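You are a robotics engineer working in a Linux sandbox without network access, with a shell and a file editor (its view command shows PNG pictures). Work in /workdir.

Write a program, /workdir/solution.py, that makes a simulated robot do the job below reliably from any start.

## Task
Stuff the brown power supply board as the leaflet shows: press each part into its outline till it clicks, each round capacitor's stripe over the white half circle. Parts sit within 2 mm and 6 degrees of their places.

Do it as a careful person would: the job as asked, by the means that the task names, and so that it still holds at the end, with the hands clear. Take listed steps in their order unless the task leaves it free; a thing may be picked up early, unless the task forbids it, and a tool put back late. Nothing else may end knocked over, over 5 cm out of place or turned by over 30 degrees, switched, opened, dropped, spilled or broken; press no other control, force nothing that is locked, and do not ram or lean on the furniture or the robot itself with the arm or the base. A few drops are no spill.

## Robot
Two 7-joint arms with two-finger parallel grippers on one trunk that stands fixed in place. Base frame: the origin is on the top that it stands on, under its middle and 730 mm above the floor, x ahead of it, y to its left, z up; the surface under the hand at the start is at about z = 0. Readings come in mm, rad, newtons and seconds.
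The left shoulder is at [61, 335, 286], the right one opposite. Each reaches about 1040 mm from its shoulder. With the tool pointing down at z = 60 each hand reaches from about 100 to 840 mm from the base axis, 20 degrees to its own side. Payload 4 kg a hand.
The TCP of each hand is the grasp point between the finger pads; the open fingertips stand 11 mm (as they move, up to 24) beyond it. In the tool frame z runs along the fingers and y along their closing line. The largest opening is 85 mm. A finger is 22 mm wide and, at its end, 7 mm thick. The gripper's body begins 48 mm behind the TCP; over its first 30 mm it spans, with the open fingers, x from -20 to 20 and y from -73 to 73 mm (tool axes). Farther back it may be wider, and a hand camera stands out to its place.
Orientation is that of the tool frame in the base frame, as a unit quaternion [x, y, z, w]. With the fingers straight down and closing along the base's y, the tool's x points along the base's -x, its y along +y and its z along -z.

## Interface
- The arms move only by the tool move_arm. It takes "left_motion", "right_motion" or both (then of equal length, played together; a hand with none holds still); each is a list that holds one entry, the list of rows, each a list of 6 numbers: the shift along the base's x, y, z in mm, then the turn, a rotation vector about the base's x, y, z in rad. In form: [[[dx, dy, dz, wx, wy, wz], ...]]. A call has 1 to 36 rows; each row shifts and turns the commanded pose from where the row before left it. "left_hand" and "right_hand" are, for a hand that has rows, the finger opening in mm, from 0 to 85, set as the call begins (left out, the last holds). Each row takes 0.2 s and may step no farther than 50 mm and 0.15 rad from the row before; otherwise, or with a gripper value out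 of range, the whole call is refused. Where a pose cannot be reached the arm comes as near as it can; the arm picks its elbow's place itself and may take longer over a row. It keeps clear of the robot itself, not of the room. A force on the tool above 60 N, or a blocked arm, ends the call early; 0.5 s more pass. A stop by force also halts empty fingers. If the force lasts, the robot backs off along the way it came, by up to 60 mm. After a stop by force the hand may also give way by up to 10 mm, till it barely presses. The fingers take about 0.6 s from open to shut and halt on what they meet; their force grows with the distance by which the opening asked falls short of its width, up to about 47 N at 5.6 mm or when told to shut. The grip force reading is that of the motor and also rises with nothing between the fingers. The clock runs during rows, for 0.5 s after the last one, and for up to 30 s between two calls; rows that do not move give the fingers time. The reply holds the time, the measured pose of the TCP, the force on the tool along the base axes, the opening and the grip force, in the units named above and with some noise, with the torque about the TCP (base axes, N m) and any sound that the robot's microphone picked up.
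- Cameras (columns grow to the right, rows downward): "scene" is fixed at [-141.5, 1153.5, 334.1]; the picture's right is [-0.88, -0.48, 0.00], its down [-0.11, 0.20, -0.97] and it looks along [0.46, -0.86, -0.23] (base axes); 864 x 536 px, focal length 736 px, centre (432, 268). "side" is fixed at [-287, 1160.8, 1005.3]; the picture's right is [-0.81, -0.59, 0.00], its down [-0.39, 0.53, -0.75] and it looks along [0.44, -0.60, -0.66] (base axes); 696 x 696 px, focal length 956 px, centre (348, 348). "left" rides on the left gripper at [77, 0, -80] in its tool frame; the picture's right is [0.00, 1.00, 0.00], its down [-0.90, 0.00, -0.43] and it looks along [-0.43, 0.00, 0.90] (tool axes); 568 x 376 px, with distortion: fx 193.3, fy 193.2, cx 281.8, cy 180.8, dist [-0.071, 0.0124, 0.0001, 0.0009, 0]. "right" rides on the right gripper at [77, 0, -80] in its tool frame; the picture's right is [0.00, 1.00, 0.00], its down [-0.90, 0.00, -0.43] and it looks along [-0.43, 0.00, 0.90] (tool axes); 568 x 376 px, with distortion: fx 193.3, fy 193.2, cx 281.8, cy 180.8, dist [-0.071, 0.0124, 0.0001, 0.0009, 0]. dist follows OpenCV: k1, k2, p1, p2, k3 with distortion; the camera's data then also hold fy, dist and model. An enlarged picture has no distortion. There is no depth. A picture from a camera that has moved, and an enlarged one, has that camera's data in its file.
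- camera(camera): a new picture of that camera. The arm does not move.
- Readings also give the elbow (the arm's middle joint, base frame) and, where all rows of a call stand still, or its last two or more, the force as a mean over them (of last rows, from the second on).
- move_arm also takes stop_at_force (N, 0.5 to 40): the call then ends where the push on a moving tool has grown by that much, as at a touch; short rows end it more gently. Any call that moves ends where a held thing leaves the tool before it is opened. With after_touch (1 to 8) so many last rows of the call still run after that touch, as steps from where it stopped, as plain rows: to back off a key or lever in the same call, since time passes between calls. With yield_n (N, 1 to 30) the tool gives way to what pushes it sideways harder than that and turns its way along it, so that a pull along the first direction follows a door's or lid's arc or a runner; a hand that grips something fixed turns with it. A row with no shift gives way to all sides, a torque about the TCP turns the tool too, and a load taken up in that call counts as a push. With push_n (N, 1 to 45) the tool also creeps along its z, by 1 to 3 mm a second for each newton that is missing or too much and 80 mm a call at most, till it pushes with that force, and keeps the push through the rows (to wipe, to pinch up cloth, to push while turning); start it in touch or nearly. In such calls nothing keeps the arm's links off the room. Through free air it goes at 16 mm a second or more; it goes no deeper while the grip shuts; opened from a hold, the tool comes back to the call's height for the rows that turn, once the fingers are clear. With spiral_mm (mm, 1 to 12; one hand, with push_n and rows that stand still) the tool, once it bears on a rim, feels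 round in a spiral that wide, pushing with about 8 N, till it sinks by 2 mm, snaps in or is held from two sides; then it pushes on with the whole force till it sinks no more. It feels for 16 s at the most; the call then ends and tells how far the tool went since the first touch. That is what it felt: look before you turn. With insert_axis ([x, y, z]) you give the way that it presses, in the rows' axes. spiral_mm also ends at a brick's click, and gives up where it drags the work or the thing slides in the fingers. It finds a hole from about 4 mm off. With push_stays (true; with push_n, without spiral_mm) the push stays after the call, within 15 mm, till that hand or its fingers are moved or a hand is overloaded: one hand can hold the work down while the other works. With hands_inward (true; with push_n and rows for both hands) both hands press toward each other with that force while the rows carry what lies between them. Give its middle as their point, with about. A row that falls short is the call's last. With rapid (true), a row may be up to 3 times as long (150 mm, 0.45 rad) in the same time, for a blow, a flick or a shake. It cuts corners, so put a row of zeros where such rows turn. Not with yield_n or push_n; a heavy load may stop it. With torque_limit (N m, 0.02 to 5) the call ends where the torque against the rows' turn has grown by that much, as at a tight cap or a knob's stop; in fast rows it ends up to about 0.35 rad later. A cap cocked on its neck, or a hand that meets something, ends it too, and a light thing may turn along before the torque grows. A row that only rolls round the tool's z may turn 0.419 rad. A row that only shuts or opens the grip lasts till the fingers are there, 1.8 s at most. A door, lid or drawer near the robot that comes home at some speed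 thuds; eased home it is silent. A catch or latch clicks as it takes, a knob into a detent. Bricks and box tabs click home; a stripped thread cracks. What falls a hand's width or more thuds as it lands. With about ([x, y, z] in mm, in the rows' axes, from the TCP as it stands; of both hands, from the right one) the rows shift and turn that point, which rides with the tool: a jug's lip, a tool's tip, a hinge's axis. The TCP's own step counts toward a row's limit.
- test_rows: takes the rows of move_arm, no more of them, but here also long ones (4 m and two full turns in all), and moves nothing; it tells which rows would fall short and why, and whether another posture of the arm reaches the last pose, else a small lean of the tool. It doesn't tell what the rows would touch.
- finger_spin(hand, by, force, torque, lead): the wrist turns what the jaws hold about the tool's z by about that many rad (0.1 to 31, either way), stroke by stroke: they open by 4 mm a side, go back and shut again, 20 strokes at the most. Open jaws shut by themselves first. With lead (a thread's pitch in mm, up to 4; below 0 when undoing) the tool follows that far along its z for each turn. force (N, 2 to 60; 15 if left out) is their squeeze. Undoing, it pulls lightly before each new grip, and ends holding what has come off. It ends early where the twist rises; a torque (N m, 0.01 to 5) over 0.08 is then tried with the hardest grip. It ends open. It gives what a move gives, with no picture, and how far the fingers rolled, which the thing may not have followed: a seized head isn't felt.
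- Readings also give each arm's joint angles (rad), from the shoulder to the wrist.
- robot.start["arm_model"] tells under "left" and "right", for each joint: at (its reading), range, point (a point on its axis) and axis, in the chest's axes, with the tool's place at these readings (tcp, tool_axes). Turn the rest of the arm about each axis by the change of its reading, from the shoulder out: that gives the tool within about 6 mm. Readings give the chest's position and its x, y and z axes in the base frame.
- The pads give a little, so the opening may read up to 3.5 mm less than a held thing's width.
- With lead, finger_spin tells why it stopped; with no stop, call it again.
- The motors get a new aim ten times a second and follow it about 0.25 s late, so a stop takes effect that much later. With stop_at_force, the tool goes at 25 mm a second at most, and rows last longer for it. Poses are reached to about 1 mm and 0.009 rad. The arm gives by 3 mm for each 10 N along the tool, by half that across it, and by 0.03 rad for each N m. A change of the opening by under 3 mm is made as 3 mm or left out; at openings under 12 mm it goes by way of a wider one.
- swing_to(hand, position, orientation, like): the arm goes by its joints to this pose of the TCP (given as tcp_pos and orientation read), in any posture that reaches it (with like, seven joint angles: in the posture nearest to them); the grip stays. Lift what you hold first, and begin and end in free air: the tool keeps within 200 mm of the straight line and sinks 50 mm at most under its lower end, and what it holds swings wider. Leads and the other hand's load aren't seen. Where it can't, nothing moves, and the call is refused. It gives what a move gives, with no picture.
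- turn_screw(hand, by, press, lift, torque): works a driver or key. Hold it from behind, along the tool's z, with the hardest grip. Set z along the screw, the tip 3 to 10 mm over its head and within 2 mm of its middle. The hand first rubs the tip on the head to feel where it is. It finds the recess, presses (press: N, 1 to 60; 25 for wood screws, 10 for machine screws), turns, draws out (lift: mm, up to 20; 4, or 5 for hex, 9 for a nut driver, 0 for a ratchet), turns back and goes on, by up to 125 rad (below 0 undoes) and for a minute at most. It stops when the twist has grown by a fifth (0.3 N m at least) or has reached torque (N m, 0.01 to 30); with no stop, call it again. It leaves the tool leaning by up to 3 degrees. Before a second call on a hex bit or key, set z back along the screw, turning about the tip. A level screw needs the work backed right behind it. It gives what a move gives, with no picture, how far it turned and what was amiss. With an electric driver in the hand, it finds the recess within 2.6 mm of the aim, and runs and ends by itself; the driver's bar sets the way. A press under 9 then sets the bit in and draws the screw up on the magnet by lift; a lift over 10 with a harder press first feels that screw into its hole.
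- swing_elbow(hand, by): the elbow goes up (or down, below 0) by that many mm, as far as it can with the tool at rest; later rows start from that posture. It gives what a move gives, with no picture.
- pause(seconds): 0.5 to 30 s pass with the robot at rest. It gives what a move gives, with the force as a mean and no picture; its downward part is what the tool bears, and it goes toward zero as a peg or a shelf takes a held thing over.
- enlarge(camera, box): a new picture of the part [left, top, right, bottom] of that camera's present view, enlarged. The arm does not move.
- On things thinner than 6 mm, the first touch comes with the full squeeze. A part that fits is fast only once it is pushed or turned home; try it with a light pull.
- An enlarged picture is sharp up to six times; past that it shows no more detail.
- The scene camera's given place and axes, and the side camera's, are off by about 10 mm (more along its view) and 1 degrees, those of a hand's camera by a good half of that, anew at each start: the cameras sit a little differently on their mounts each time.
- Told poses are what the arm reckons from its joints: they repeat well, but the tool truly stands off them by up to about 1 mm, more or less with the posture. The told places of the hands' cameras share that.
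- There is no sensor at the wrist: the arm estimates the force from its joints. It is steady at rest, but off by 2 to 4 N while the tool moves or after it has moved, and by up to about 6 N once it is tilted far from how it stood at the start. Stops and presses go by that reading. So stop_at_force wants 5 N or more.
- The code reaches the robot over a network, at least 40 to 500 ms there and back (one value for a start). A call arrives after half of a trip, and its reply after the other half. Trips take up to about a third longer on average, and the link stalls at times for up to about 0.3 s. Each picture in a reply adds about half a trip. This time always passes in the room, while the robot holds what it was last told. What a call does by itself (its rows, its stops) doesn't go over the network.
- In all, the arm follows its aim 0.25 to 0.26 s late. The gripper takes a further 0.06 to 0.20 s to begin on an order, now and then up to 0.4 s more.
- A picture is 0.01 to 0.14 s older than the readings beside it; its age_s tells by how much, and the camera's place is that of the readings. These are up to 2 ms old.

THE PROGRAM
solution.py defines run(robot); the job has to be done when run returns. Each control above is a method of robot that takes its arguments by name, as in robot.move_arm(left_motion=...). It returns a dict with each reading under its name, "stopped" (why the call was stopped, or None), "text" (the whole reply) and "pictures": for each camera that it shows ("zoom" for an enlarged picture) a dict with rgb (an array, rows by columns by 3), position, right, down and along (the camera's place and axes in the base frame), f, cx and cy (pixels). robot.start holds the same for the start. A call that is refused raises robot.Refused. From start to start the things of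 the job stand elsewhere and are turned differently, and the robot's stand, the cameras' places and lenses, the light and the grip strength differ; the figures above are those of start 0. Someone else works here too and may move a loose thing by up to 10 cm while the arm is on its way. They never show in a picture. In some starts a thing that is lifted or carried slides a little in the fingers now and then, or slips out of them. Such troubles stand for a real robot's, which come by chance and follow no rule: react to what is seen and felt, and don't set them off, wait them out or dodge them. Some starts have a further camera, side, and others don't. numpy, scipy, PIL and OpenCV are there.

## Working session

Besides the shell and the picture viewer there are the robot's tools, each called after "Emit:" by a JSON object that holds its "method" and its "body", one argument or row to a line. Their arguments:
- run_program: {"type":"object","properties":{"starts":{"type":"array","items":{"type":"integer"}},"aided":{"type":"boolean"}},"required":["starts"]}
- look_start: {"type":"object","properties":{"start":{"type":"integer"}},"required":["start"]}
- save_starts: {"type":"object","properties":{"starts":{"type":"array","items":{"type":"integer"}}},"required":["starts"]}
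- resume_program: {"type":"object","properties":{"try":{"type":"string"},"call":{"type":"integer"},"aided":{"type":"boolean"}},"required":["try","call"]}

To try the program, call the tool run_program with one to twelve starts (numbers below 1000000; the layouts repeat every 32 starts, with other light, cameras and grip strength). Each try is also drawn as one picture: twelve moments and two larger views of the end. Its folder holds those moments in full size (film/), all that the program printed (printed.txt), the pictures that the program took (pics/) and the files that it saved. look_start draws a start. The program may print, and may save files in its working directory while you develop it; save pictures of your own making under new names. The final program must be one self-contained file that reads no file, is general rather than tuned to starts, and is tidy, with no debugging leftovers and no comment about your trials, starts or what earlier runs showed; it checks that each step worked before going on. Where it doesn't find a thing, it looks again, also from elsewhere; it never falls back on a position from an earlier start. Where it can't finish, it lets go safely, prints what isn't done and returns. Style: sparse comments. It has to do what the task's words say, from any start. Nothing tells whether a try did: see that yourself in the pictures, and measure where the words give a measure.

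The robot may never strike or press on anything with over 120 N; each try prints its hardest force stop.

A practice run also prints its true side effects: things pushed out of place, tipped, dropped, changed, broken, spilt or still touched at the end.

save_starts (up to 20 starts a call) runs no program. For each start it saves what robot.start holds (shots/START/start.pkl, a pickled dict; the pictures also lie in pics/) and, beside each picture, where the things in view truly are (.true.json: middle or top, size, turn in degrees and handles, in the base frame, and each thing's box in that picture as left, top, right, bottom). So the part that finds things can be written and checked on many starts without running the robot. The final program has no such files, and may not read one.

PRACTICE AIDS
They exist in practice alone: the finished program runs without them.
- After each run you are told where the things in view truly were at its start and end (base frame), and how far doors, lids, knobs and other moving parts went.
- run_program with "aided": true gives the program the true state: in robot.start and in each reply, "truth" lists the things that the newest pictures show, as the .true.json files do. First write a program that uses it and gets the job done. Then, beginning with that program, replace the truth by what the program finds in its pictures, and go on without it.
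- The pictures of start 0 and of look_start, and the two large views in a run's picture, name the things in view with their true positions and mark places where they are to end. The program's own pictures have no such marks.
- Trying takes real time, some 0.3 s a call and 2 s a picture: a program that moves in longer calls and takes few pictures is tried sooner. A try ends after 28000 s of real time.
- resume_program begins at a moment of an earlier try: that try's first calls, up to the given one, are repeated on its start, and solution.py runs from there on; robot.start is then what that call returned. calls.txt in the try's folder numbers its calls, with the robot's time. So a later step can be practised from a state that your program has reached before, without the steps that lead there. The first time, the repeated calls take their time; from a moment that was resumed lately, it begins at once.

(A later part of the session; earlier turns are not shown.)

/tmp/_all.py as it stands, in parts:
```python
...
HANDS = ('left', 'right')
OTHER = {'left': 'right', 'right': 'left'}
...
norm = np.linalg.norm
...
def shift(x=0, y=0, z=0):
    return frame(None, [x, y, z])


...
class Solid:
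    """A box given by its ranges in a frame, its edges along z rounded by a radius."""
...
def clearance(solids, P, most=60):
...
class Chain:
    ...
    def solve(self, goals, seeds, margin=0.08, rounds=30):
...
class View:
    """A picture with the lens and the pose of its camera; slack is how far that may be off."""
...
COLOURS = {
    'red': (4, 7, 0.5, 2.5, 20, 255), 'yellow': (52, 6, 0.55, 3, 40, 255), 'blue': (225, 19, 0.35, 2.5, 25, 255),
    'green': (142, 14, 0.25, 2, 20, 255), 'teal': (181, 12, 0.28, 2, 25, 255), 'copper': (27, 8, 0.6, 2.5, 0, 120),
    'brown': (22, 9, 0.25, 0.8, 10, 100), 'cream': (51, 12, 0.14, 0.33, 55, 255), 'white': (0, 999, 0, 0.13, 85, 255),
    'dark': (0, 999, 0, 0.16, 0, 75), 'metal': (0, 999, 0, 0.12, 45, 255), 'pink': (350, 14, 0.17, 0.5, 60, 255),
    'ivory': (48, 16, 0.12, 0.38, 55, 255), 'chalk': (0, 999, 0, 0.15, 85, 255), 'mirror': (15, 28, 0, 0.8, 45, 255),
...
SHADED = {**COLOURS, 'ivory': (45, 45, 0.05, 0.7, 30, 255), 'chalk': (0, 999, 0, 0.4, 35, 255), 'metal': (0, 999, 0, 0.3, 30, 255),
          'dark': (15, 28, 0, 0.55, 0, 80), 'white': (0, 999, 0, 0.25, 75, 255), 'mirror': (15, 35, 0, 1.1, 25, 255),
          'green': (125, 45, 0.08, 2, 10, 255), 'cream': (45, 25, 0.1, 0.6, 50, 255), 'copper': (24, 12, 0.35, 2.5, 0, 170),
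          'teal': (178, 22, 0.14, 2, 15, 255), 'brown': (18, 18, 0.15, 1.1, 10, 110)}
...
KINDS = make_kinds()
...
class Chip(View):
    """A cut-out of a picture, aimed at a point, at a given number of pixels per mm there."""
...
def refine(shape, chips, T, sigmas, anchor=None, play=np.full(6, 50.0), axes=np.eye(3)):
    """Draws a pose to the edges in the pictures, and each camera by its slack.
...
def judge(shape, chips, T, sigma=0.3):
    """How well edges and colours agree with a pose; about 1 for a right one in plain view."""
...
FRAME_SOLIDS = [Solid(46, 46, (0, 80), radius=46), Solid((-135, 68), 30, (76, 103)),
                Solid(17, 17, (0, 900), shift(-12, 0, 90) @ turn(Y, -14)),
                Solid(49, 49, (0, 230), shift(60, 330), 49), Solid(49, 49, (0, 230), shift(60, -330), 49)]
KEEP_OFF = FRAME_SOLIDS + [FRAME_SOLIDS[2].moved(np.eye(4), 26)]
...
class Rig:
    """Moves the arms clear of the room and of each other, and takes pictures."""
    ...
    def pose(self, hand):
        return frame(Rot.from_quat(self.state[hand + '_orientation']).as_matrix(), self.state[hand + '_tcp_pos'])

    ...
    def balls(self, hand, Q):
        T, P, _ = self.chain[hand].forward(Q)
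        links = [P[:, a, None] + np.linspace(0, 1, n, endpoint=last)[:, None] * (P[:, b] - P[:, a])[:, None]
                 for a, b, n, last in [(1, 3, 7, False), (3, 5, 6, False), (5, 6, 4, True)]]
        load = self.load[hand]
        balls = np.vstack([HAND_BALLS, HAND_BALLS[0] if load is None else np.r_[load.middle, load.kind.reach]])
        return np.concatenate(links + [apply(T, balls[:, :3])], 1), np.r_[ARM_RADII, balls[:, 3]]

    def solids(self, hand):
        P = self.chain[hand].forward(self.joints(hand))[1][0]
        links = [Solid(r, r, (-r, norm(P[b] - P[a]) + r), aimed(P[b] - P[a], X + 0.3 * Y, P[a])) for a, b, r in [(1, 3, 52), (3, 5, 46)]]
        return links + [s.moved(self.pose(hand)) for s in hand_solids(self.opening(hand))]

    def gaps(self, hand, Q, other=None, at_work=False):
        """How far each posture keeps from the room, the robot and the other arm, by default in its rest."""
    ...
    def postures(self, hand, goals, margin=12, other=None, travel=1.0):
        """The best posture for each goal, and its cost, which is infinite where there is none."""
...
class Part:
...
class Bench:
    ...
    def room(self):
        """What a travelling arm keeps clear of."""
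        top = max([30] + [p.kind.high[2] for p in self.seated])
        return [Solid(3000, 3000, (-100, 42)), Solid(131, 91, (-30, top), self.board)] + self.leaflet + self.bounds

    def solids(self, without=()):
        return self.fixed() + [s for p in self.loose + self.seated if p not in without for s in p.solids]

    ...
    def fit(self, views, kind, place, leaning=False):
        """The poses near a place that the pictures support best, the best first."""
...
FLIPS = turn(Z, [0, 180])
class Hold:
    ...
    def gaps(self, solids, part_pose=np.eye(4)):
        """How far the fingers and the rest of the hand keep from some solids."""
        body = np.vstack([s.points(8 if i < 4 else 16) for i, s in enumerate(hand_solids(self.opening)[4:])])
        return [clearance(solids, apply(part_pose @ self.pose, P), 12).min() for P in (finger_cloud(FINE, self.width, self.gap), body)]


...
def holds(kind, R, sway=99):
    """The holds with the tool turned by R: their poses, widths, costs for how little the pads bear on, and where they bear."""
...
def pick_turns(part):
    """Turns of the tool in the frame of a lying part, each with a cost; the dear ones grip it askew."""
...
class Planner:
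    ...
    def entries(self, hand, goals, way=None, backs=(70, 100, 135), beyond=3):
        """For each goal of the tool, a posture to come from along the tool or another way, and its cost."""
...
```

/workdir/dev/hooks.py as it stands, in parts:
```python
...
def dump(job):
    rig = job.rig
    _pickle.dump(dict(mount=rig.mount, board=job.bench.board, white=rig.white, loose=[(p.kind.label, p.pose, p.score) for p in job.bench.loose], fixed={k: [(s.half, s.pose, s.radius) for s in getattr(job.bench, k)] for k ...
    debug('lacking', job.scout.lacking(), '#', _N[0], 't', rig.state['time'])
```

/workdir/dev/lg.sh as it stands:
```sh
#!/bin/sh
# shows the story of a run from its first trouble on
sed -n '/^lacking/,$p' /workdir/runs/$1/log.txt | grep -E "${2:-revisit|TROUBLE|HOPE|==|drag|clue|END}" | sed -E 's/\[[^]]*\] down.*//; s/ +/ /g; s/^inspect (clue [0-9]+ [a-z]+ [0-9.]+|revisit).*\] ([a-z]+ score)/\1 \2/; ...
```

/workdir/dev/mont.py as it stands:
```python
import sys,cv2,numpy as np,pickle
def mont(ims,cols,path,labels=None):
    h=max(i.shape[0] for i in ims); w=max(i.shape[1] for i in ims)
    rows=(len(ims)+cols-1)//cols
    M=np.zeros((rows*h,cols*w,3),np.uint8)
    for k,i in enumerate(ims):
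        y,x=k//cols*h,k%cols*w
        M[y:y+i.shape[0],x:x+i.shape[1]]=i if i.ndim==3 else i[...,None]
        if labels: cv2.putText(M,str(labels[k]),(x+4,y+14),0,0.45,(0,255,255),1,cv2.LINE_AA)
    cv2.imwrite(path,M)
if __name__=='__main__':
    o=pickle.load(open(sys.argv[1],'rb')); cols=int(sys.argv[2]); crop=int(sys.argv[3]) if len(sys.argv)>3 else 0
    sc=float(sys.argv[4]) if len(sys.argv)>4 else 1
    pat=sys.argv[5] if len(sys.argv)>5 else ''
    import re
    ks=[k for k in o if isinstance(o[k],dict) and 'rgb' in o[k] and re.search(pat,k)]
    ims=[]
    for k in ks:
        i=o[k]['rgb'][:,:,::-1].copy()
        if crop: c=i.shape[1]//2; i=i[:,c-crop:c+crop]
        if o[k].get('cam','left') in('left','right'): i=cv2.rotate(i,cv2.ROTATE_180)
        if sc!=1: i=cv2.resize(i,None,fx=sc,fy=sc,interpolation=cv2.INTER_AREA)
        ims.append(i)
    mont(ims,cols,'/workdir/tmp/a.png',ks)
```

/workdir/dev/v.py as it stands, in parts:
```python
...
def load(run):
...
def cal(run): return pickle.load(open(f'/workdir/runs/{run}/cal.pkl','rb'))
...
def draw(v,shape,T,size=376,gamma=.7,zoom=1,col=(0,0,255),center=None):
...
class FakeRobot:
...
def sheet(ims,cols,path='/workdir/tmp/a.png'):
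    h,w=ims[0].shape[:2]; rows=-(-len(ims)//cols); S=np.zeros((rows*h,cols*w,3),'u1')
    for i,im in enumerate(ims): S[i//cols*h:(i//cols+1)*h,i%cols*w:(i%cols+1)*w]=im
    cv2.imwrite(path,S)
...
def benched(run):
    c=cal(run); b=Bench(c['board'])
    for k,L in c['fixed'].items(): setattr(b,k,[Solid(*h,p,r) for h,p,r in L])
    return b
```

Emit:
{"method": "run_program", "body": {
  "starts": [3,7,8,9,10,11,12,13,14,15]
}}

```text
start 3: the program ran to its end; ended at 1948 s after 926 calls; force stops 0; side effects: none; picture: runs/026_start3/film.png
truly, at the start (base frame, mm): short white header middle [157.0, 107.0, 5.0], turned 45.0 degrees; long cream header middle [414.0, 637.0, 5.0], turned 15.0 degrees; blue relay middle [153.0, 577.0, 8.0], turned -131.0 degrees; yellow block capacitor middle [420.0, -176.0, 6.0], turned 59.0 degrees; yellow block capacitor middle [427.0, 273.0, 6.0], turned -77.0 degrees; red dipped capacitor middle [115.0, 406.0, 6.0], turned 130.0 degrees; red dipped capacitor middle [193.0, 282.0, 6.0], turned -157.0 degrees; black round capacitor middle [398.0, 133.0, 6.0], turned 42.0 degrees; black round capacitor middle [226.0, 118.0, 6.0], turned 146.0 degrees; green round capacitor middle [346.0, 660.0, 8.0], turned -97.0 degrees; green round capacitor middle [164.0, 377.0, 8.0], turned -139.0 degrees; green round capacitor middle [477.0, -180.0, 8.0], turned -137.0 degrees; copper line choke middle [524.0, 579.0, 9.0], turned -20.0 degrees; copper line choke middle [465.0, 413.0, 9.0], turned -33.0 degrees; small teal transformer middle [427.0, 56.0, 10.0], turned 115.0 degrees; large yellow transformer middle [95.0, 198.0, 17.0], turned -174.0 degrees
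truly, at the end (base frame, mm): short white header middle [379.0, 418.0, 34.0], turned -90.0 degrees; long cream header middle [261.0, 213.0, 34.0], turned 90.0 degrees; blue relay middle [327.0, 414.0, 36.0], turned -90.0 degrees; yellow block capacitor middle [420.0, -176.0, 6.0], turned 59.0 degrees; yellow block capacitor middle [427.0, 273.0, 6.0], turned -77.0 degrees; red dipped capacitor middle [269.0, 412.0, 37.0], turned -90.0 degrees; red dipped capacitor middle [104.0, 269.0, 6.0], turned -155.0 degrees; black round capacitor middle [398.0, 133.0, 6.0], turned 42.0 degrees; black round capacitor middle [226.0, 118.0, 6.0], turned 146.0 degrees; green round capacitor middle [346.0, 660.0, 8.0], turned -97.0 degrees; green round capacitor middle [164.0, 377.0, 8.0], turned -139.0 degrees; green round capacitor middle [477.0, -180.0, 8.0], turned -137.0 degrees; copper line choke middle [524.0, 579.0, 9.0], turned -20.0 degrees; copper line choke middle [465.0, 413.0, 9.0], turned -33.0 degrees; small teal transformer middle [427.0, 56.0, 10.0], turned 115.0 degrees; large yellow transformer middle [95.0, 198.0, 17.0], turned -174.0 degrees
Stopped: a red dipped capacitor could not be seated.
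Not seated: red dipped capacitor, yellow block capacitor, yellow block capacitor, green round capacitor, green round capacitor, green round capacitor, black round capacitor, black round capacitor, copper line choke, copper line choke, large yellow transformer, small teal transformer, big brown round capacitor, finned heat sink, finned heat sink

start 7: the program ran to its end; ended at 3370 s after 1587 calls; force stops 0; side effects: none; picture: runs/026_start7/film.png
truly, at the start (base frame, mm): short white header middle [83.0, -3.0, 5.0], turned 93.0 degrees; long cream header middle [123.0, 645.0, 5.0], turned -170.0 degrees; blue relay middle [451.0, 550.0, 10.0], turned -85.0 degrees; yellow block capacitor middle [342.0, 242.0, 6.0], turned -8.0 degrees; yellow block capacitor middle [94.0, 591.0, 6.0], turned 31.0 degrees; red dipped capacitor middle [412.0, 752.0, 6.0], turned -47.0 degrees; red dipped capacitor middle [489.0, 509.0, 6.0], turned 55.0 degrees; black round capacitor middle [489.0, 177.0, 6.0], turned 44.0 degrees; black round capacitor middle [198.0, 239.0, 6.0], turned 72.0 degrees; green round capacitor middle [504.0, 753.0, 8.0], turned -75.0 degrees; green round capacitor middle [145.0, 582.0, 8.0], turned 23.0 degrees; green round capacitor middle [426.0, 201.0, 8.0], turned 138.0 degrees; copper line choke middle [346.0, 749.0, 9.0], turned -14.0 degrees; copper line choke middle [185.0, 476.0, 9.0], turned 120.0 degrees; small teal transformer middle [340.0, 129.0, 10.0], turned 106.0 degrees; large yellow transformer middle [167.0, 300.0, 17.0], turned 113.0 degrees
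truly, at the end (base frame, mm): long cream header middle [261.0, 313.0, 34.0], turned 89.0 degrees; blue relay middle [327.0, 514.0, 36.0], turned -89.0 degrees; yellow block capacitor middle [379.0, 482.0, 38.0], turned -90.0 degrees; yellow block capacitor middle [327.0, 476.0, 38.0], turned -90.0 degrees; red dipped capacitor middle [269.0, 512.0, 37.0], turned -91.0 degrees; red dipped capacitor middle [269.0, 428.0, 37.0], turned 90.0 degrees; black round capacitor middle [303.0, 342.0, 38.0], turned -90.0 degrees; black round capacitor middle [265.0, 355.0, 38.0], turned -88.0 degrees; green round capacitor middle [339.0, 307.0, 41.0], turned -91.0 degrees; green round capacitor middle [303.0, 307.0, 41.0], turned -90.0 degrees; green round capacitor middle [339.0, 342.0, 41.0], turned -90.0 degrees; copper line choke middle [377.0, 441.0, 40.0], turned -90.0 degrees; copper line choke middle [327.0, 436.0, 40.0], turned -89.0 degrees; small teal transformer middle [269.0, 390.0, 38.0], turned -90.0 degrees; large yellow transformer middle [324.0, 387.0, 43.0], turned -90.0 degrees; finned heat sink middle [381.0, 387.0, 44.0], turned -90.0 degrees
All parts are seated.

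start 8: the program ran to its end; ended at 2580 s after 1419 calls; force stops 0; side effects: none; picture: runs/026_start8/film.png
truly, at the start (base frame, mm): short white header middle [430.0, 12.0, 7.0], turned 30.0 degrees; long cream header middle [190.0, 307.0, 5.0], turned -77.0 degrees; blue relay middle [201.0, 413.0, 8.0], turned 97.0 degrees; yellow block capacitor middle [146.0, 137.0, 6.0], turned 98.0 degrees; yellow block capacitor middle [587.0, 562.0, 6.0], turned 99.0 degrees; red dipped capacitor middle [542.0, 578.0, 6.0], turned -170.0 degrees; red dipped capacitor middle [474.0, 221.0, 6.0], turned 67.0 degrees; black round capacitor middle [302.0, -176.0, 6.0], turned -131.0 degrees; black round capacitor middle [94.0, 202.0, 6.0], turned -177.0 degrees; green round capacitor middle [417.0, 640.0, 8.0], turned -58.0 degrees; green round capacitor middle [281.0, 625.0, 8.0], turned -45.0 degrees; green round capacitor middle [255.0, 138.0, 8.0], turned 180.0 degrees; copper line choke middle [233.0, 451.0, 14.0], turned -157.0 degrees; copper line choke middle [167.0, 511.0, 9.0], turned 66.0 degrees; small teal transformer middle [199.0, -101.0, 10.0], turned 176.0 degrees; large yellow transformer middle [328.0, 59.0, 17.0], turned -142.0 degrees
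truly, at the end (base frame, mm): short white header middle [379.0, 418.0, 34.0], turned -90.0 degrees; long cream header middle [261.0, 213.0, 34.0], turned -91.0 degrees; blue relay middle [327.0, 414.0, 36.0], turned -90.0 degrees; yellow block capacitor middle [379.0, 382.0, 38.0], turned -91.0 degrees; yellow block capacitor middle [327.0, 376.0, 38.0], turned -91.0 degrees; red dipped capacitor middle [269.0, 328.0, 37.0], turned 89.0 degrees; red dipped capacitor middle [269.0, 412.0, 37.0], turned 90.0 degrees; black round capacitor middle [302.0, -176.0, 6.0], turned -131.0 degrees; black round capacitor middle [94.0, 202.0, 6.0], turned -177.0 degrees; green round capacitor middle [367.0, -46.0, 22.0], turned -143.0 degrees; green round capacitor middle [339.0, 207.0, 41.0], turned -89.0 degrees; green round capacitor middle [339.0, 242.0, 41.0], turned -90.0 degrees; copper line choke middle [233.0, 451.0, 14.0], turned -157.0 degrees; copper line choke middle [167.0, 511.0, 9.0], turned 66.0 degrees; small teal transformer middle [199.0, -101.0, 10.0], turned 176.0 degrees; large yellow transformer middle [328.0, 59.0, 17.0], turned -142.0 degrees
Stopped: a green round capacitor was not found.
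Not seated: green round capacitor, black round capacitor, black round capacitor, copper line choke, copper line choke, large yellow transformer, small teal transformer, big brown round capacitor, finned heat sink, finned heat sink

start 9: the program ran to its end; ended at 2186 s after 1236 calls; force stops 0; side effects: none; picture: runs/026_start9/film.png
truly, at the start (base frame, mm): short white header middle [210.0, -190.0, 5.0], turned -116.0 degrees; long cream header middle [174.0, 439.0, 5.0], turned 103.0 degrees; blue relay middle [362.0, 625.0, 8.0], turned -28.0 degrees; yellow block capacitor middle [177.0, 221.0, 6.0], turned 20.0 degrees; yellow block capacitor middle [153.0, 334.0, 6.0], turned -103.0 degrees; red dipped capacitor middle [469.0, 319.0, 6.0], turned -151.0 degrees; red dipped capacitor middle [76.0, 554.0, 6.0], turned 96.0 degrees; black round capacitor middle [402.0, 160.0, 6.0], turned -34.0 degrees; black round capacitor middle [313.0, 55.0, 6.0], turned -87.0 degrees; green round capacitor middle [472.0, 664.0, 8.0], turned -4.0 degrees; green round capacitor middle [442.0, 651.0, 8.0], turned -88.0 degrees; green round capacitor middle [303.0, 170.0, 8.0], turned -178.0 degrees; copper line choke middle [464.0, 620.0, 13.0], turned 57.0 degrees; copper line choke middle [559.0, 551.0, 9.0], turned 50.0 degrees; small teal transformer middle [525.0, -147.0, 10.0], turned 7.0 degrees; large yellow transformer middle [407.0, 72.0, 17.0], turned 70.0 degrees
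truly, at the end (base frame, mm): short white header middle [379.0, 418.0, 34.0], turned 89.0 degrees; long cream header middle [261.0, 213.0, 34.0], turned 89.0 degrees; blue relay middle [327.0, 414.0, 36.0], turned -90.0 degrees; yellow block capacitor middle [327.0, 376.0, 38.0], turned -90.0 degrees; yellow block capacitor middle [379.0, 382.0, 38.0], turned 90.0 degrees; red dipped capacitor middle [269.0, 412.0, 37.0], turned -91.0 degrees; red dipped capacitor middle [269.0, 328.0, 37.0], turned 89.0 degrees; black round capacitor middle [402.0, 160.0, 6.0], turned -34.0 degrees; black round capacitor middle [313.0, 55.0, 6.0], turned -87.0 degrees; green round capacitor middle [339.0, 242.0, 41.0], turned -90.0 degrees; green round capacitor middle [339.0, 207.0, 41.0], turned -91.0 degrees; green round capacitor middle [420.0, -57.0, 22.0], turned 56.0 degrees; copper line choke middle [464.0, 620.0, 13.0], turned 57.0 degrees; copper line choke middle [559.0, 551.0, 9.0], turned 50.0 degrees; small teal transformer middle [525.0, -147.0, 10.0], turned 7.0 degrees; large yellow transformer middle [407.0, 72.0, 17.0], turned 70.0 degrees
Stopped: a green round capacitor was not found.
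Not seated: green round capacitor, black round capacitor, black round capacitor, copper line choke, copper line choke, large yellow transformer, small teal transformer, big brown round capacitor, finned heat sink, finned heat sink

start 10: the program ran to its end; ended at 3292 s after 1682 calls; force stops 0; side effects: none; picture: runs/026_start10/film.png
truly, at the start (base frame, mm): short white header middle [179.0, -170.0, 5.0], turned -42.0 degrees; long cream header middle [363.0, 585.0, 5.0], turned 137.0 degrees; blue relay middle [432.0, 553.0, 8.0], turned 7.0 degrees; yellow block capacitor middle [664.0, -218.0, 6.0], turned -97.0 degrees; yellow block capacitor middle [246.0, 561.0, 6.0], turned -161.0 degrees; red dipped capacitor middle [341.0, 515.0, 10.0], turned 171.0 degrees; red dipped capacitor middle [564.0, 412.0, 6.0], turned 13.0 degrees; black round capacitor middle [406.0, -40.0, 6.0], turned 72.0 degrees; black round capacitor middle [365.0, 63.0, 6.0], turned -178.0 degrees; green round capacitor middle [423.0, 258.0, 8.0], turned -1.0 degrees; green round capacitor middle [207.0, 362.0, 8.0], turned 95.0 degrees; green round capacitor middle [417.0, -267.0, 8.0], turned -66.0 degrees; copper line choke middle [177.0, 435.0, 9.0], turned 86.0 degrees; copper line choke middle [191.0, 285.0, 9.0], turned 158.0 degrees; small teal transformer middle [502.0, -121.0, 12.0], turned -90.0 degrees; large yellow transformer middle [460.0, 37.0, 17.0], turned -67.0 degrees
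truly, at the end (base frame, mm): short white header middle [379.0, 318.0, 34.0], turned -89.0 degrees; long cream header middle [261.0, 113.0, 34.0], turned -90.0 degrees; blue relay middle [327.0, 314.0, 36.0], turned -90.0 degrees; yellow block capacitor middle [327.0, 276.0, 38.0], turned 89.0 degrees; yellow block capacitor middle [379.0, 282.0, 38.0], turned 90.0 degrees; red dipped capacitor middle [269.0, 228.0, 37.0], turned 90.0 degrees; red dipped capacitor middle [269.0, 312.0, 37.0], turned 90.0 degrees; black round capacitor middle [303.0, 142.0, 38.0], turned -90.0 degrees; black round capacitor middle [265.0, 155.0, 38.0], turned -90.0 degrees; green round capacitor middle [303.0, 107.0, 41.0], turned -89.0 degrees; green round capacitor middle [339.0, 107.0, 41.0], turned -90.0 degrees; green round capacitor middle [339.0, 142.0, 41.0], turned -89.0 degrees; copper line choke middle [327.0, 236.0, 40.0], turned -90.0 degrees; copper line choke middle [377.0, 241.0, 40.0], turned 89.0 degrees; small teal transformer middle [269.0, 190.0, 38.0], turned -90.0 degrees; large yellow transformer middle [324.0, 187.0, 43.0], turned -90.0 degrees
All parts are seated.

start 11: the program ran to its end; ended at 3450 s after 1707 calls; force stops 0; side effects: none; picture: runs/026_start11/film.png
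truly, at the start (base frame, mm): short white header middle [601.0, 75.0, 5.0], turned -148.0 degrees; long cream header middle [629.0, 604.0, 5.0], turned 71.0 degrees; blue relay middle [203.0, 612.0, 8.0], turned 19.0 degrees; yellow block capacitor middle [446.0, 221.0, 6.0], turned 85.0 degrees; yellow block capacitor middle [211.0, 417.0, 6.0], turned 28.0 degrees; red dipped capacitor middle [395.0, 766.0, 6.0], turned 130.0 degrees; red dipped capacitor middle [582.0, 644.0, 6.0], turned -36.0 degrees; black round capacitor middle [259.0, 271.0, 6.0], turned 6.0 degrees; black round capacitor middle [278.0, 229.0, 6.0], turned -120.0 degrees; green round capacitor middle [587.0, 612.0, 8.0], turned 178.0 degrees; green round capacitor middle [291.0, 757.0, 8.0], turned 27.0 degrees; green round capacitor middle [329.0, 125.0, 8.0], turned -108.0 degrees; copper line choke middle [163.0, 724.0, 9.0], turned -83.0 degrees; copper line choke middle [449.0, 474.0, 9.0], turned -140.0 degrees; small teal transformer middle [433.0, 120.0, 10.0], turned 37.0 degrees; large yellow transformer middle [421.0, -96.0, 17.0], turned -113.0 degrees
truly, at the end (base frame, mm): short white header middle [379.0, 518.0, 34.0], turned -90.0 degrees; long cream header middle [261.0, 313.0, 34.0], turned 91.0 degrees; blue relay middle [327.0, 514.0, 36.0], turned -90.0 degrees; yellow block capacitor middle [379.0, 482.0, 38.0], turned -90.0 degrees; yellow block capacitor middle [327.0, 476.0, 38.0], turned -91.0 degrees; red dipped capacitor middle [269.0, 512.0, 37.0], turned -91.0 degrees; red dipped capacitor middle [269.0, 428.0, 37.0], turned 91.0 degrees; black round capacitor middle [265.0, 355.0, 38.0], turned -90.0 degrees; black round capacitor middle [303.0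, 342.0, 38.0], turned -90.0 degrees; green round capacitor middle [303.0, 307.0, 41.0], turned -90.0 degrees; green round capacitor middle [339.0, 342.0, 41.0], turned -90.0 degrees; green round capacitor middle [339.0, 307.0, 41.0], turned -88.0 degrees; copper line choke middle [327.0, 436.0, 40.0], turned 90.0 degrees; copper line choke middle [377.0, 441.0, 40.0], turned -89.0 degrees; small teal transformer middle [269.0, 390.0, 38.0], turned -90.0 degrees; large yellow transformer middle [324.0, 387.0, 43.0], turned -90.0 degrees
All parts are seated.

start 12: the program ran to its end; ended at 2852 s after 1321 calls; force stops 0; side effects: none; picture: runs/026_start12/film.png
truly, at the start (base frame, mm): short white header middle [408.0, 13.0, 5.0], turned 3.0 degrees; long cream header middle [100.0, 579.0, 5.0], turned -127.0 degrees; blue relay middle [152.0, 511.0, 8.0], turned -49.0 degrees; yellow block capacitor middle [508.0, -78.0, 6.0], turned 90.0 degrees; yellow block capacitor middle [299.0, 630.0, 6.0], turned -165.0 degrees; red dipped capacitor middle [404.0, 216.0, 6.0], turned 22.0 degrees; red dipped capacitor middle [426.0, 307.0, 6.0], turned 14.0 degrees; black round capacitor middle [126.0, -92.0, 6.0], turned -6.0 degrees; black round capacitor middle [191.0, -229.0, 6.0], turned -11.0 degrees; green round capacitor middle [164.0, 232.0, 8.0], turned -106.0 degrees; green round capacitor middle [358.0, 589.0, 8.0], turned 2.0 degrees; green round capacitor middle [252.0, -23.0, 8.0], turned 152.0 degrees; copper line choke middle [194.0, 618.0, 9.0], turned -177.0 degrees; copper line choke middle [395.0, 395.0, 9.0], turned -174.0 degrees; small teal transformer middle [383.0, 144.0, 11.0], turned 15.0 degrees; large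 yellow transformer middle [297.0, 72.0, 17.0], turned 42.0 degrees
truly, at the end (base frame, mm): short white header middle [329.0, 368.0, 34.0], turned -90.0 degrees; long cream header middle [211.0, 163.0, 34.0], turned 90.0 degrees; blue relay middle [277.0, 364.0, 36.0], turned -90.0 degrees; yellow block capacitor middle [329.0, 332.0, 38.0], turned 90.0 degrees; yellow block capacitor middle [277.0, 326.0, 38.0], turned 91.0 degrees; red dipped capacitor middle [219.0, 278.0, 37.0], turned 89.0 degrees; red dipped capacitor middle [219.0, 362.0, 37.0], turned -90.0 degrees; black round capacitor middle [253.0, 192.0, 38.0], turned -91.0 degrees; black round capacitor middle [215.0, 205.0, 38.0], turned -90.0 degrees; green round capacitor middle [253.0, 157.0, 41.0], turned -89.0 degrees; green round capacitor middle [289.0, 157.0, 41.0], turned -91.0 degrees; green round capacitor middle [289.0, 192.0, 41.0], turned -90.0 degrees; copper line choke middle [277.0, 286.0, 40.0], turned 90.0 degrees; copper line choke middle [327.0, 291.0, 40.0], turned -90.0 degrees; small teal transformer middle [219.0, 240.0, 38.0], turned -90.0 degrees; large yellow transformer middle [274.0, 237.0, 43.0], turned -90.0 degrees
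All parts are seated.

start 13: the program ran to its end; ended at 2896 s after 1466 calls; force stops 0; side effects: none; picture: runs/026_start13/film.png
truly, at the start (base frame, mm): short white header middle [51.0, 204.0, 5.0], turned 80.0 degrees; long cream header middle [60.0, 567.0, 5.0], turned -92.0 degrees; blue relay middle [501.0, 478.0, 8.0], turned 44.0 degrees; yellow block capacitor middle [367.0, -241.0, 6.0], turned 113.0 degrees; yellow block capacitor middle [502.0, 560.0, 6.0], turned -132.0 degrees; red dipped capacitor middle [436.0, 269.0, 6.0], turned -36.0 degrees; red dipped capacitor middle [-22.0, 417.0, 6.0], turned 164.0 degrees; black round capacitor middle [112.0, -83.0, 6.0], turned -51.0 degrees; black round capacitor middle [109.0, 56.0, 6.0], turned 14.0 degrees; green round capacitor middle [136.0, 165.0, 8.0], turned -83.0 degrees; green round capacitor middle [407.0, 393.0, 8.0], turned 84.0 degrees; green round capacitor middle [409.0, 11.0, 8.0], turned -57.0 degrees; copper line choke middle [153.0, 380.0, 9.0], turned 111.0 degrees; copper line choke middle [454.0, 433.0, 13.0], turned -14.0 degrees; small teal transformer middle [215.0, 88.0, 10.0], turned -115.0 degrees; large yellow transformer middle [373.0, 69.0, 17.0], turned 69.0 degrees
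truly, at the end (base frame, mm): short white header middle [329.0, 368.0, 34.0], turned 89.0 degrees; long cream header middle [211.0, 163.0, 34.0], turned 90.0 degrees; blue relay middle [277.0, 364.0, 36.0], turned -90.0 degrees; yellow block capacitor middle [329.0, 332.0, 38.0], turned 90.0 degrees; yellow block capacitor middle [277.0, 326.0, 38.0], turned -90.0 degrees; red dipped capacitor middle [219.0, 362.0, 37.0], turned 91.0 degrees; red dipped capacitor middle [219.0, 278.0, 37.0], turned 90.0 degrees; black round capacitor middle [253.0, 192.0, 38.0], turned -89.0 degrees; black round capacitor middle [215.0, 205.0, 38.0], turned -89.0 degrees; green round capacitor middle [289.0, 157.0, 41.0], turned -91.0 degrees; green round capacitor middle [253.0, 157.0, 41.0], turned -89.0 degrees; green round capacitor middle [289.0, 192.0, 41.0], turned -91.0 degrees; copper line choke middle [277.0, 286.0, 40.0], turned 90.0 degrees; copper line choke middle [327.0, 291.0, 40.0], turned 90.0 degrees; small teal transformer middle [219.0, 240.0, 38.0], turned -90.0 degrees; large yellow transformer middle [274.0, 237.0, 43.0], turned -90.0 degrees
All parts are seated.

start 14: the program ran to its end; ended at 3581 s after 1515 calls; force stops 0; side effects: none; picture: runs/026_start14/film.png
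truly, at the start (base frame, mm): short white header middle [73.0, 24.0, 5.0], turned -31.0 degrees; long cream header middle [401.0, 762.0, 6.0], turned 179.0 degrees; blue relay middle [168.0, 461.0, 8.0], turned -82.0 degrees; yellow block capacitor middle [126.0, 235.0, 6.0], turned -146.0 degrees; yellow block capacitor middle [89.0, 563.0, 6.0], turned -106.0 degrees; red dipped capacitor middle [416.0, 564.0, 6.0], turned 97.0 degrees; red dipped capacitor middle [497.0, 747.0, 6.0], turned -34.0 degrees; black round capacitor middle [347.0, 195.0, 6.0], turned 69.0 degrees; black round capacitor middle [477.0, 159.0, 6.0], turned 126.0 degrees; green round capacitor middle [320.0, 794.0, 8.0], turned 115.0 degrees; green round capacitor middle [509.0, 698.0, 8.0], turned -147.0 degrees; green round capacitor middle [196.0, 270.0, 8.0], turned -90.0 degrees; copper line choke middle [405.0, 519.0, 9.0], turned 152.0 degrees; copper line choke middle [276.0, 777.0, 9.0], turned -95.0 degrees; small teal transformer middle [156.0, 153.0, 10.0], turned -115.0 degrees; large yellow transformer middle [415.0, 255.0, 17.0], turned -149.0 degrees
truly, at the end (base frame, mm): short white header middle [329.0, 568.0, 34.0], turned 89.0 degrees; long cream header middle [211.0, 363.0, 34.0], turned -90.0 degrees; blue relay middle [277.0, 564.0, 36.0], turned -90.0 degrees; yellow block capacitor middle [329.0, 532.0, 38.0], turned -90.0 degrees; yellow block capacitor middle [277.0, 526.0, 38.0], turned -90.0 degrees; red dipped capacitor middle [219.0, 478.0, 37.0], turned 91.0 degrees; red dipped capacitor middle [219.0, 562.0, 37.0], turned -91.0 degrees; black round capacitor middle [253.0, 392.0, 38.0], turned -90.0 degrees; black round capacitor middle [215.0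, 405.0, 38.0], turned -89.0 degrees; green round capacitor middle [253.0, 357.0, 41.0], turned -90.0 degrees; green round capacitor middle [289.0, 357.0, 41.0], turned -89.0 degrees; green round capacitor middle [289.0, 392.0, 41.0], turned -89.0 degrees; copper line choke middle [327.0, 491.0, 40.0], turned -90.0 degrees; copper line choke middle [277.0, 486.0, 40.0], turned -90.0 degrees; small teal transformer middle [219.0, 440.0, 38.0], turned -91.0 degrees; large yellow transformer middle [274.0, 437.0, 43.0], turned -91.0 degrees
All parts are seated.

start 15: the program ran to its end; ended at 3100 s after 1439 calls; force stops 0; side effects: none; picture: runs/026_start15/film.png
truly, at the start (base frame, mm): short white header middle [473.0, 60.0, 5.0], turned -10.0 degrees; long cream header middle [427.0, 615.0, 5.0], turned 66.0 degrees; blue relay middle [349.0, 569.0, 8.0], turned 129.0 degrees; yellow block capacitor middle [596.0, -88.0, 6.0], turned 156.0 degrees; yellow block capacitor middle [155.0, 255.0, 6.0], turned -110.0 degrees; red dipped capacitor middle [474.0, 396.0, 6.0], turned -93.0 degrees; red dipped capacitor middle [569.0, 520.0, 6.0], turned 75.0 degrees; black round capacitor middle [68.0, 139.0, 6.0], turned -114.0 degrees; black round capacitor middle [659.0, -10.0, 6.0], turned -35.0 degrees; green round capacitor middle [189.0, 423.0, 8.0], turned -132.0 degrees; green round capacitor middle [438.0, 590.0, 8.0], turned -88.0 degrees; green round capacitor middle [227.0, -11.0, 8.0], turned 10.0 degrees; copper line choke middle [316.0, 618.0, 9.0], turned -52.0 degrees; copper line choke middle [431.0, 203.0, 9.0], turned 160.0 degrees; small teal transformer middle [257.0, -219.0, 10.0], turned -176.0 degrees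; large yellow transformer middle [400.0, 107.0, 17.0], turned -21.0 degrees
truly, at the end (base frame, mm): short white header middle [379.0, 368.0, 34.0], turned -90.0 degrees; long cream header middle [261.0, 163.0, 34.0], turned 90.0 degrees; blue relay middle [327.0, 364.0, 36.0], turned -90.0 degrees; yellow block capacitor middle [379.0, 332.0, 38.0], turned 89.0 degrees; red dipped capacitor middle [269.0, 278.0, 37.0], turned 90.0 degrees; red dipped capacitor middle [269.0, 362.0, 37.0], turned -90.0 degrees; black round capacitor middle [303.0, 192.0, 38.0], turned -91.0 degrees; black round capacitor middle [265.0, 205.0, 38.0], turned -90.0 degrees; green round capacitor middle [339.0, 157.0, 41.0], turned -91.0 degrees; green round capacitor middle [303.0, 157.0, 41.0], turned -90.0 degrees; green round capacitor middle [339.0, 192.0, 41.0], turned -91.0 degrees; copper line choke middle [377.0, 291.0, 40.0], turned 90.0 degrees; copper line choke middle [327.0, 286.0, 40.0], turned 90.0 degrees; small teal transformer middle [269.0, 240.0, 38.0], turned -90.0 degrees; large yellow transformer middle [324.0, 237.0, 43.0], turned -90.0 degrees; finned heat sink middle [381.0, 174.0, 44.0], turned -90.0 degrees
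All parts are seated.
```

```bash
cd /workdir && dev/lg.sh 026_start3 | sed -n '4,26p'; echo; dev/lg.sh 026_start8 | sed -n '/green/,$p' | sed -n '1,34p'; grep -E "^pad" runs/026_start[89]/log.txt
```

```text
== ('long', 97, -60) 848 long [414.31 635.06 5.12] left give cost 1.9 w 30.0 gap 4.5 
== ('short', -108, 58) 931 short [157.91 105.59 5.2 ] right give cost 2.3 w 14.0 gap 4.5 
== ('red', -102, -52) 1011 red [191.1 284.57 5.81] right give cost 2.4 w 22.8 gap 4.5 
revisit red score -0.63 lead -0.63 2 [198.22 271.08 28.99] [ 0.65 -0.02 -0.76] 1052
TROUBLE 1052 a grip missed
clue 1 red 2.58 red score 1.04 lead 0.12 3 [102.44 270.97 5.85] [-0.01 1. -0.01] 1096
== ('red', -102, -52) 1096 red [116.75 407.83 5.73] left move cost 5.9 w 22.8 gap 4.5 
revisit red score 1.00 lead 0.16 3 [399.94 -60.06 18.84] [-0.01 1. 0.02] 1154
== ('red', -102, -52) 1156 red [399.94 -60.06 18.84] right give cost 2.5 w 22.8 gap 4.5 
revisit red score 1.05 lead 0.12 3 [102.28 271.08 5.82] [-0.01 1. -0.01] 1271
TROUBLE 1271 a red dipped capacitor is out of reach
revisit red score 1.01 lead 0.16 3 [102.25 270.74 5.86] [-0.01 1. -0.02] 1308
TROUBLE 1308 a red dipped capacitor is out of reach
revisit red score 0.97 lead 0.10 3 [102.04 270.94 5.86] [-0.01 1. -0.01] 1343
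TROUBLE 1343 a red dipped capacitor is out of reach
revisit red score 1.01 lead 0.16 3 [102.19 271.13 5.82] [-0.01 1. -0.01] 1376
TROUBLE 1376 a red dipped capacitor is out of reach
revisit red score 0.99 lead 0.13 3 [102.08 271.03 5.84] [-0.01 1. -0.01] 1410
TROUBLE 1410 a red dipped capacitor is out of reach
revisit red score 1.01 lead 0.14 3 [102.16 270.86 5.84] [-0.01 1. -0.02] 1442
TROUBLE 1442 a red dipped capacitor is out of reach
revisit red score 0.99 lead 0.12 3 [102.28 270.68 5.84] [-0.01 1. -0.02] 1481
TROUBLE 1481 a red dipped capacitor is out of reach

== ('green', 68, 18) 1568 green [257.63 138.34 8.02] right give cost 1.4 w 16.0 gap 4.5 
== ('green', 103, 18) 1651 green [415.85 641.65 8.03] left give cost 1.4 w 16.1 gap 4.5 
TROUBLE 1728 the right arm was SLIP
clue 1 green 2.62 green score 1.00 lead 0.40 3 [509.52 101.42 8.03] [-0.81 -0.59 -0. ] 1750
== ('green', 103, 18) 1750 green [278.63 626.86 8.02] left move cost 4.2 w 16.1 gap 4.5 
revisit green score 1.07 lead 0.21 3 [422.59 99.1 8.01] [ 0.98 -0.21 0. ] 1820
== ('green', 103, 18) 1822 green [422.59 99.1 8.01] right give cost 1.6 w 16.0 gap 4.5 
== ('green', 103, -18) 1914 green [509.52 101.42 8.03] right move cost 7.4 w 26.3 gap 2.5 
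revisit green score 1.06 lead 0.38 3 [440. 59.42 8.04] [-0.84 -0.54 0. ] 1972
== ('green', 103, -18) 1974 green [440. 59.42 8.04] left give cost 1.6 w 16.0 gap 4.5 
TROUBLE 2044 the right arm was SLIP
clue 1 green 2.81 green score 0.53 lead 0.21 3 [365.83 -43.6 21.04] [0.24 0.97 0. ] 2072
clue 2 dark 1.13 choke score 0.21 lead 0.01 3 [50.14 -3.02 17.55] [-0.33 -0.57 -0.76] 2101
clue 1 green 2.22 green score 0.55 lead 0.22 3 [365.89 -43.6 21.03] [0.24 0.97 0. ] 2148
clue 2 any 1.24 black score 0.55 lead 0.03 3 [402.02 185.34 22. ] [-0.06 0.99 0.09] 2183
clue 1 green 1.32 green score 0.48 lead 0.20 3 [365.99 -43.71 21.11] [0.24 0.97 0.01] 2250
clue 1 green 1.00 green score 0.54 lead 0.27 3 [366.19 -43.86 21.04] [ 0.23 0.97 -0. ] 2274
clue 1 green 0.65 green score 0.46 lead 0.23 3 [365.93 -43.49 21.18] [0.24 0.97 0.01] 2312
clue 1 green 0.49 green score 0.49 lead 0.21 3 [366.06 -43.76 21.03] [0.23 0.97 0. ] 2419
clue 1 dark 1.13 teal score 0.30 lead 0.06 3 [726.49 437.28 26.01] [ 0.29 -0.74 -0.61] 2555
END 9 cpu 230.152235262 time 2580.4
runs/026_start8/log.txt:pad [377.5   34.25   0.  ] 137.99999999999994 268.5 0.05397047645720874
runs/026_start8/log.txt:pad [-224.     34.25    0.  ] 138.0 268.5 0.05397047645720874
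runs/026_start9/log.txt:pad [378.25  34.25   0.  ] 136.5 268.5 0.06087892406235016
runs/026_start9/log.txt:pad [-224.75   33.5     0.  ] 136.50000000000009 267.00000000000006 0.06087892406833687
```

```bash
cd /workdir && export OMP_NUM_THREADS=1 OPENBLAS_NUM_THREADS=1 && cat >> dev/v.py <<'E'
def tagged(run,test):
    out={}
    with open(f'/workdir/runs/{run}/views.pkl','rb') as f:
        last=None
        while True:
            try: d=pickle.load(f)
            except EOFError: break
            if test(d):
                v=View.__new__(View); v.__dict__.update(d); v.solids=[Solid(*h,p,r) for h,p,r in d['raw']]
                out.setdefault(d['tag'],[]).append(v)
    return out
E
cat > /tmp/t.py <<'E'
exec(open('/workdir/dev/v.py').read())
ims=[]
for run,P in (('026_start8',[365.9,-43.6,21]),('026_start9',[420,-55,21])):
    P=np.array(P); b=benched(run)
    G=tagged(run,lambda d:d['tag'].startswith('clue') and 'green' in d['tag'] and norm(np.array(d['tag'].split()[4:6],float)-P[:2])<20)
    V=list(G.values())[0]
    pickle.dump(G,open(f'/tmp/{run}.pkl','wb'))
    f=b.fit(V,KINDS['green'],P); ims+=[draw(v,KINDS['green'],f[0].pose,size=280) for v in V[:3]]
    for pal in (COLOURS,SHADED):
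        print(run,[round(judge(KINDS['green'],[Chip(v,P,35,4.5,b.solids(),pal)],refine(KINDS['green'],[Chip(v,P,35,4.5,b.solids(),pal)],f[0].pose,(.5,.3))),2) for v in V])
sheet(ims,3)
E
python3 /tmp/t.py
```

```text
026_start8 [np.float64(0.71), np.float64(0.37), np.float64(0.59)]
026_start8 [np.float64(1.08), np.float64(0.72), np.float64(0.98)]
026_start9 [np.float64(0.86), np.float64(0.36), np.float64(0.55)]
026_start9 [np.float64(1.1), np.float64(0.96), np.float64(1.06)]
```

View /workdir/tmp/a.png

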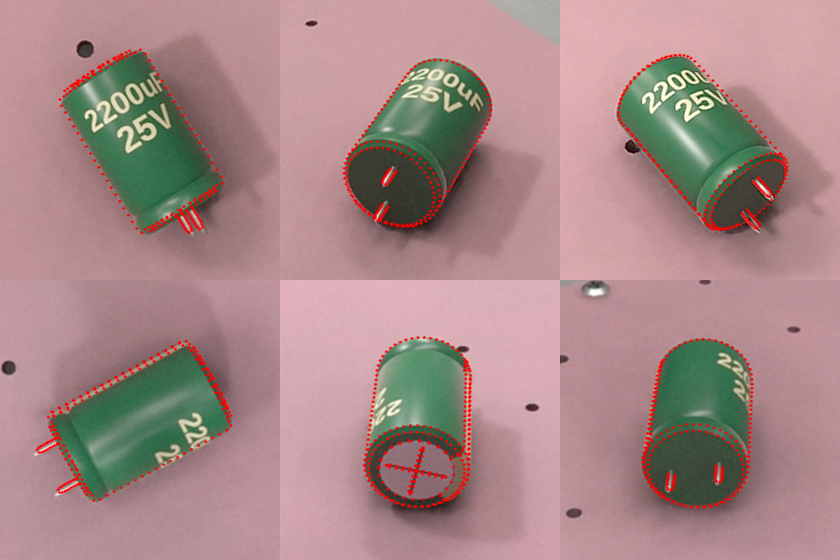

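```bash
cd /workdir && export OMP_NUM_THREADS=1 OPENBLAS_NUM_THREADS=1 && cat > dev/sc.py <<'E'
import re,glob,sys,collections,numpy as np
S=collections.defaultdict(list)
for f in sum((glob.glob(f'/workdir/runs/{r}*/log.txt') for r in sys.argv[1:]),[]):
    for l in open(f):
        m=re.match(r'inspect .*\] (\w+) score ([-\d.]+) lead \S+ \d \[(.*?)\]',l)
        if m: S[m[1]].append((float(m[2]),float(m[3].split()[2])))
for k,v in S.items():
    v=sorted(v); print(k,len(v),' '.join('%.2f@%d'%x for x in v if 0.25<x[0]<0.78))
E
python3 dev/sc.py 024 025 026 | cut -c1-420; cat > /tmp/t.py <<'E'
exec(open('/workdir/dev/v.py').read())
run='026_start3'; b=benched(run); c=cal(run)
b.loose=[Part(KINDS[k],T,s) for k,T,s in c['loose'] if k not in('red','relay','long','short')]
G=tagged(run,lambda d:d['tag'].startswith('clue 1 red 2.58'))
part=b.fit(list(G.values())[0],KINDS['red'],np.array([102,271,6.]))[0]; print(part.pose); b.loose.append(part)
pickle.dump(part.pose,open('/tmp/red.pkl','wb'))
rig=Rig(FakeRobot(3)); rig.room=b.room(); pl=Planner(rig,b)
n=0
for base,R in pick_turns(part):
    poses,w,cost,_=holds(part.kind,R)
    if not len(poses): continue
    for hand in HANDS:
        G=part.pose@poses[cost.argmin()]@FLIPS
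        e=pl.entries(hand,G)[1]; 
        p=rig.postures(hand,G,margin=-60)[1]
        if np.isfinite(e).any() : print(hand,round(base,1),G[0][:3,2],e,p)
        n+=np.isfinite(p).any()
print(n)
E
python3 /tmp/t.py
```

```text
relay 24 
green 68 0.46@21 0.48@21 0.49@21 0.53@21 0.54@21 0.55@21 0.56@20 0.56@21 0.56@21 0.57@21 0.58@20 0.58@20 0.58@21 0.75@8 0.77@8
red 61 
yellow 35 
teal 25 0.27@11 0.29@17 0.30@26 0.32@19 0.33@11
long 18 
brown 22 
large 20 0.58@19 0.69@19
choke 37 0.42@15
black 93 0.26@6 0.30@19 0.32@6 0.32@21 0.33@4 0.33@6 0.36@11 0.40@6 0.42@29 0.46@16 0.48@15 0.50@3 0.51@27 0.55@22 0.60@40 0.66@36 0.67@36 0.67@36 0.67@36 0.67@36 0.67@36 0.67@36 0.68@36 0.69@36 0.69@36 0.70@36 0.70@36 0.70@36 0.71@36 0.71@36 0.72@37 0.76@36 0.76@36 0.77@36 0.77@36 0.77@36 0.77@36 0.77@36 0.77@36 0.77@36
sink 37 0.36@21 0.72@7
short 23 0.46@6 0.53@22
[[ -0.91  -0.01  -0.41 106.47]
 [ -0.41   0.01   0.91 262.06]
 [ -0.01   1.    -0.01   5.63]
 [  0.     0.     0.     1.  ]]
right 5.6 [-0.48  0.15 -0.87] [ inf 1.69] [0.67 3.37]
left 6.0 [-0.67  0.22 -0.71] [2.68 2.48] [2.87 3.51]
right 6.0 [-0.67  0.22 -0.71] [1.16 2.64] [0.9  3.11]
100
```

```bash
cd /workdir && export OMP_NUM_THREADS=1 OPENBLAS_NUM_THREADS=1 && cat > /tmp/t.py <<'E'
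exec(open('/workdir/dev/v.py').read())
run='026_start3'; b=benched(run); c=cal(run)
b.loose=[Part(KINDS[k],T,s) for k,T,s in c['loose'] if k not in('red','relay','long','short')]
part=Part(KINDS['red'],pickle.load(open('/tmp/red.pkl','rb'))); b.loose.append(part)
rig=Rig(FakeRobot(3)); rig.room=b.room(); pl=Planner(rig,b)
for base,R in pick_turns(part):
    poses,w,cost,_=holds(part.kind,R)
    if not len(poses) or (part.pose[:3,:3]@R)[:2,2]@[-.58,.81]<0.3 or base>4.9: continue
    for hand in HANDS:
      for G in part.pose@poses[cost.argmin()]@FLIPS:
        Q,p=rig.postures(hand,G@shift(z=-70),margin=-60)
        if np.isinf(p[0]): print(hand,G[:3,2],'no ik'); continue
        q,ok=rig.chain[hand].solve(G,Q[0])
        P,r=rig.balls(hand,Q); g=clearance(rig.room+KEEP_OFF,P[0],120)-r; g[:2]=99
        be,ra=rig.balls(OTHER[hand],rig.rest[OTHER[hand]]); o=(norm(P[0][:,None]-be[0],axis=2)-r[:,None]-ra)
        P,r=rig.balls(hand,q); g2=clearance(FRAME_SOLIDS,P[0],120)-r; g2[:13]=99
        print(hand,round(base,1),G[:3,2],'gap',rig.gaps(hand,Q),'room',g.argmin(),g.min().round(),'other',o.min().round(),'| end',ok,rig.gaps(hand,q,at_work=True),g2.argmin(),g2.min().round(),q[0,3].round(2))
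E
python3 /tmp/t.py
```

```text
left 0.6 [-0.2   0.46 -0.87] gap [9.91] room 17 10.0 other 343.0 | end [False] [17.17] 17 17.0 2.45
left 0.6 [-0.2   0.46 -0.87] gap [9.91] room 17 10.0 other 336.0 | end [False] [12.42] 23 12.0 2.45
right 0.6 [-0.2   0.46 -0.87] gap [9.91] room 17 10.0 other 77.0 | end [ True] [1.87] 17 2.0 1.77
right 0.6 [-0.2   0.46 -0.87] gap [9.91] room 17 10.0 other 41.0 | end [ True] [-20.1] 23 -20.0 1.79
left 1.0 [-0.29  0.65 -0.71] gap [-2.38] room 17 -2.0 other 285.0 | end [ True] [4.03] 17 4.0 2.34
left 1.0 [-0.29  0.65 -0.71] gap [-2.38] room 17 -2.0 other 266.0 | end [ True] [4.03] 17 4.0 2.35
right 1.0 [-0.29  0.65 -0.71] gap [-2.38] room 17 -2.0 other 126.0 | end [ True] [4.03] 17 4.0 1.96
right 1.0 [-0.29  0.65 -0.71] gap [-2.38] room 17 -2.0 other 89.0 | end [ True] [4.03] 17 4.0 1.96
```

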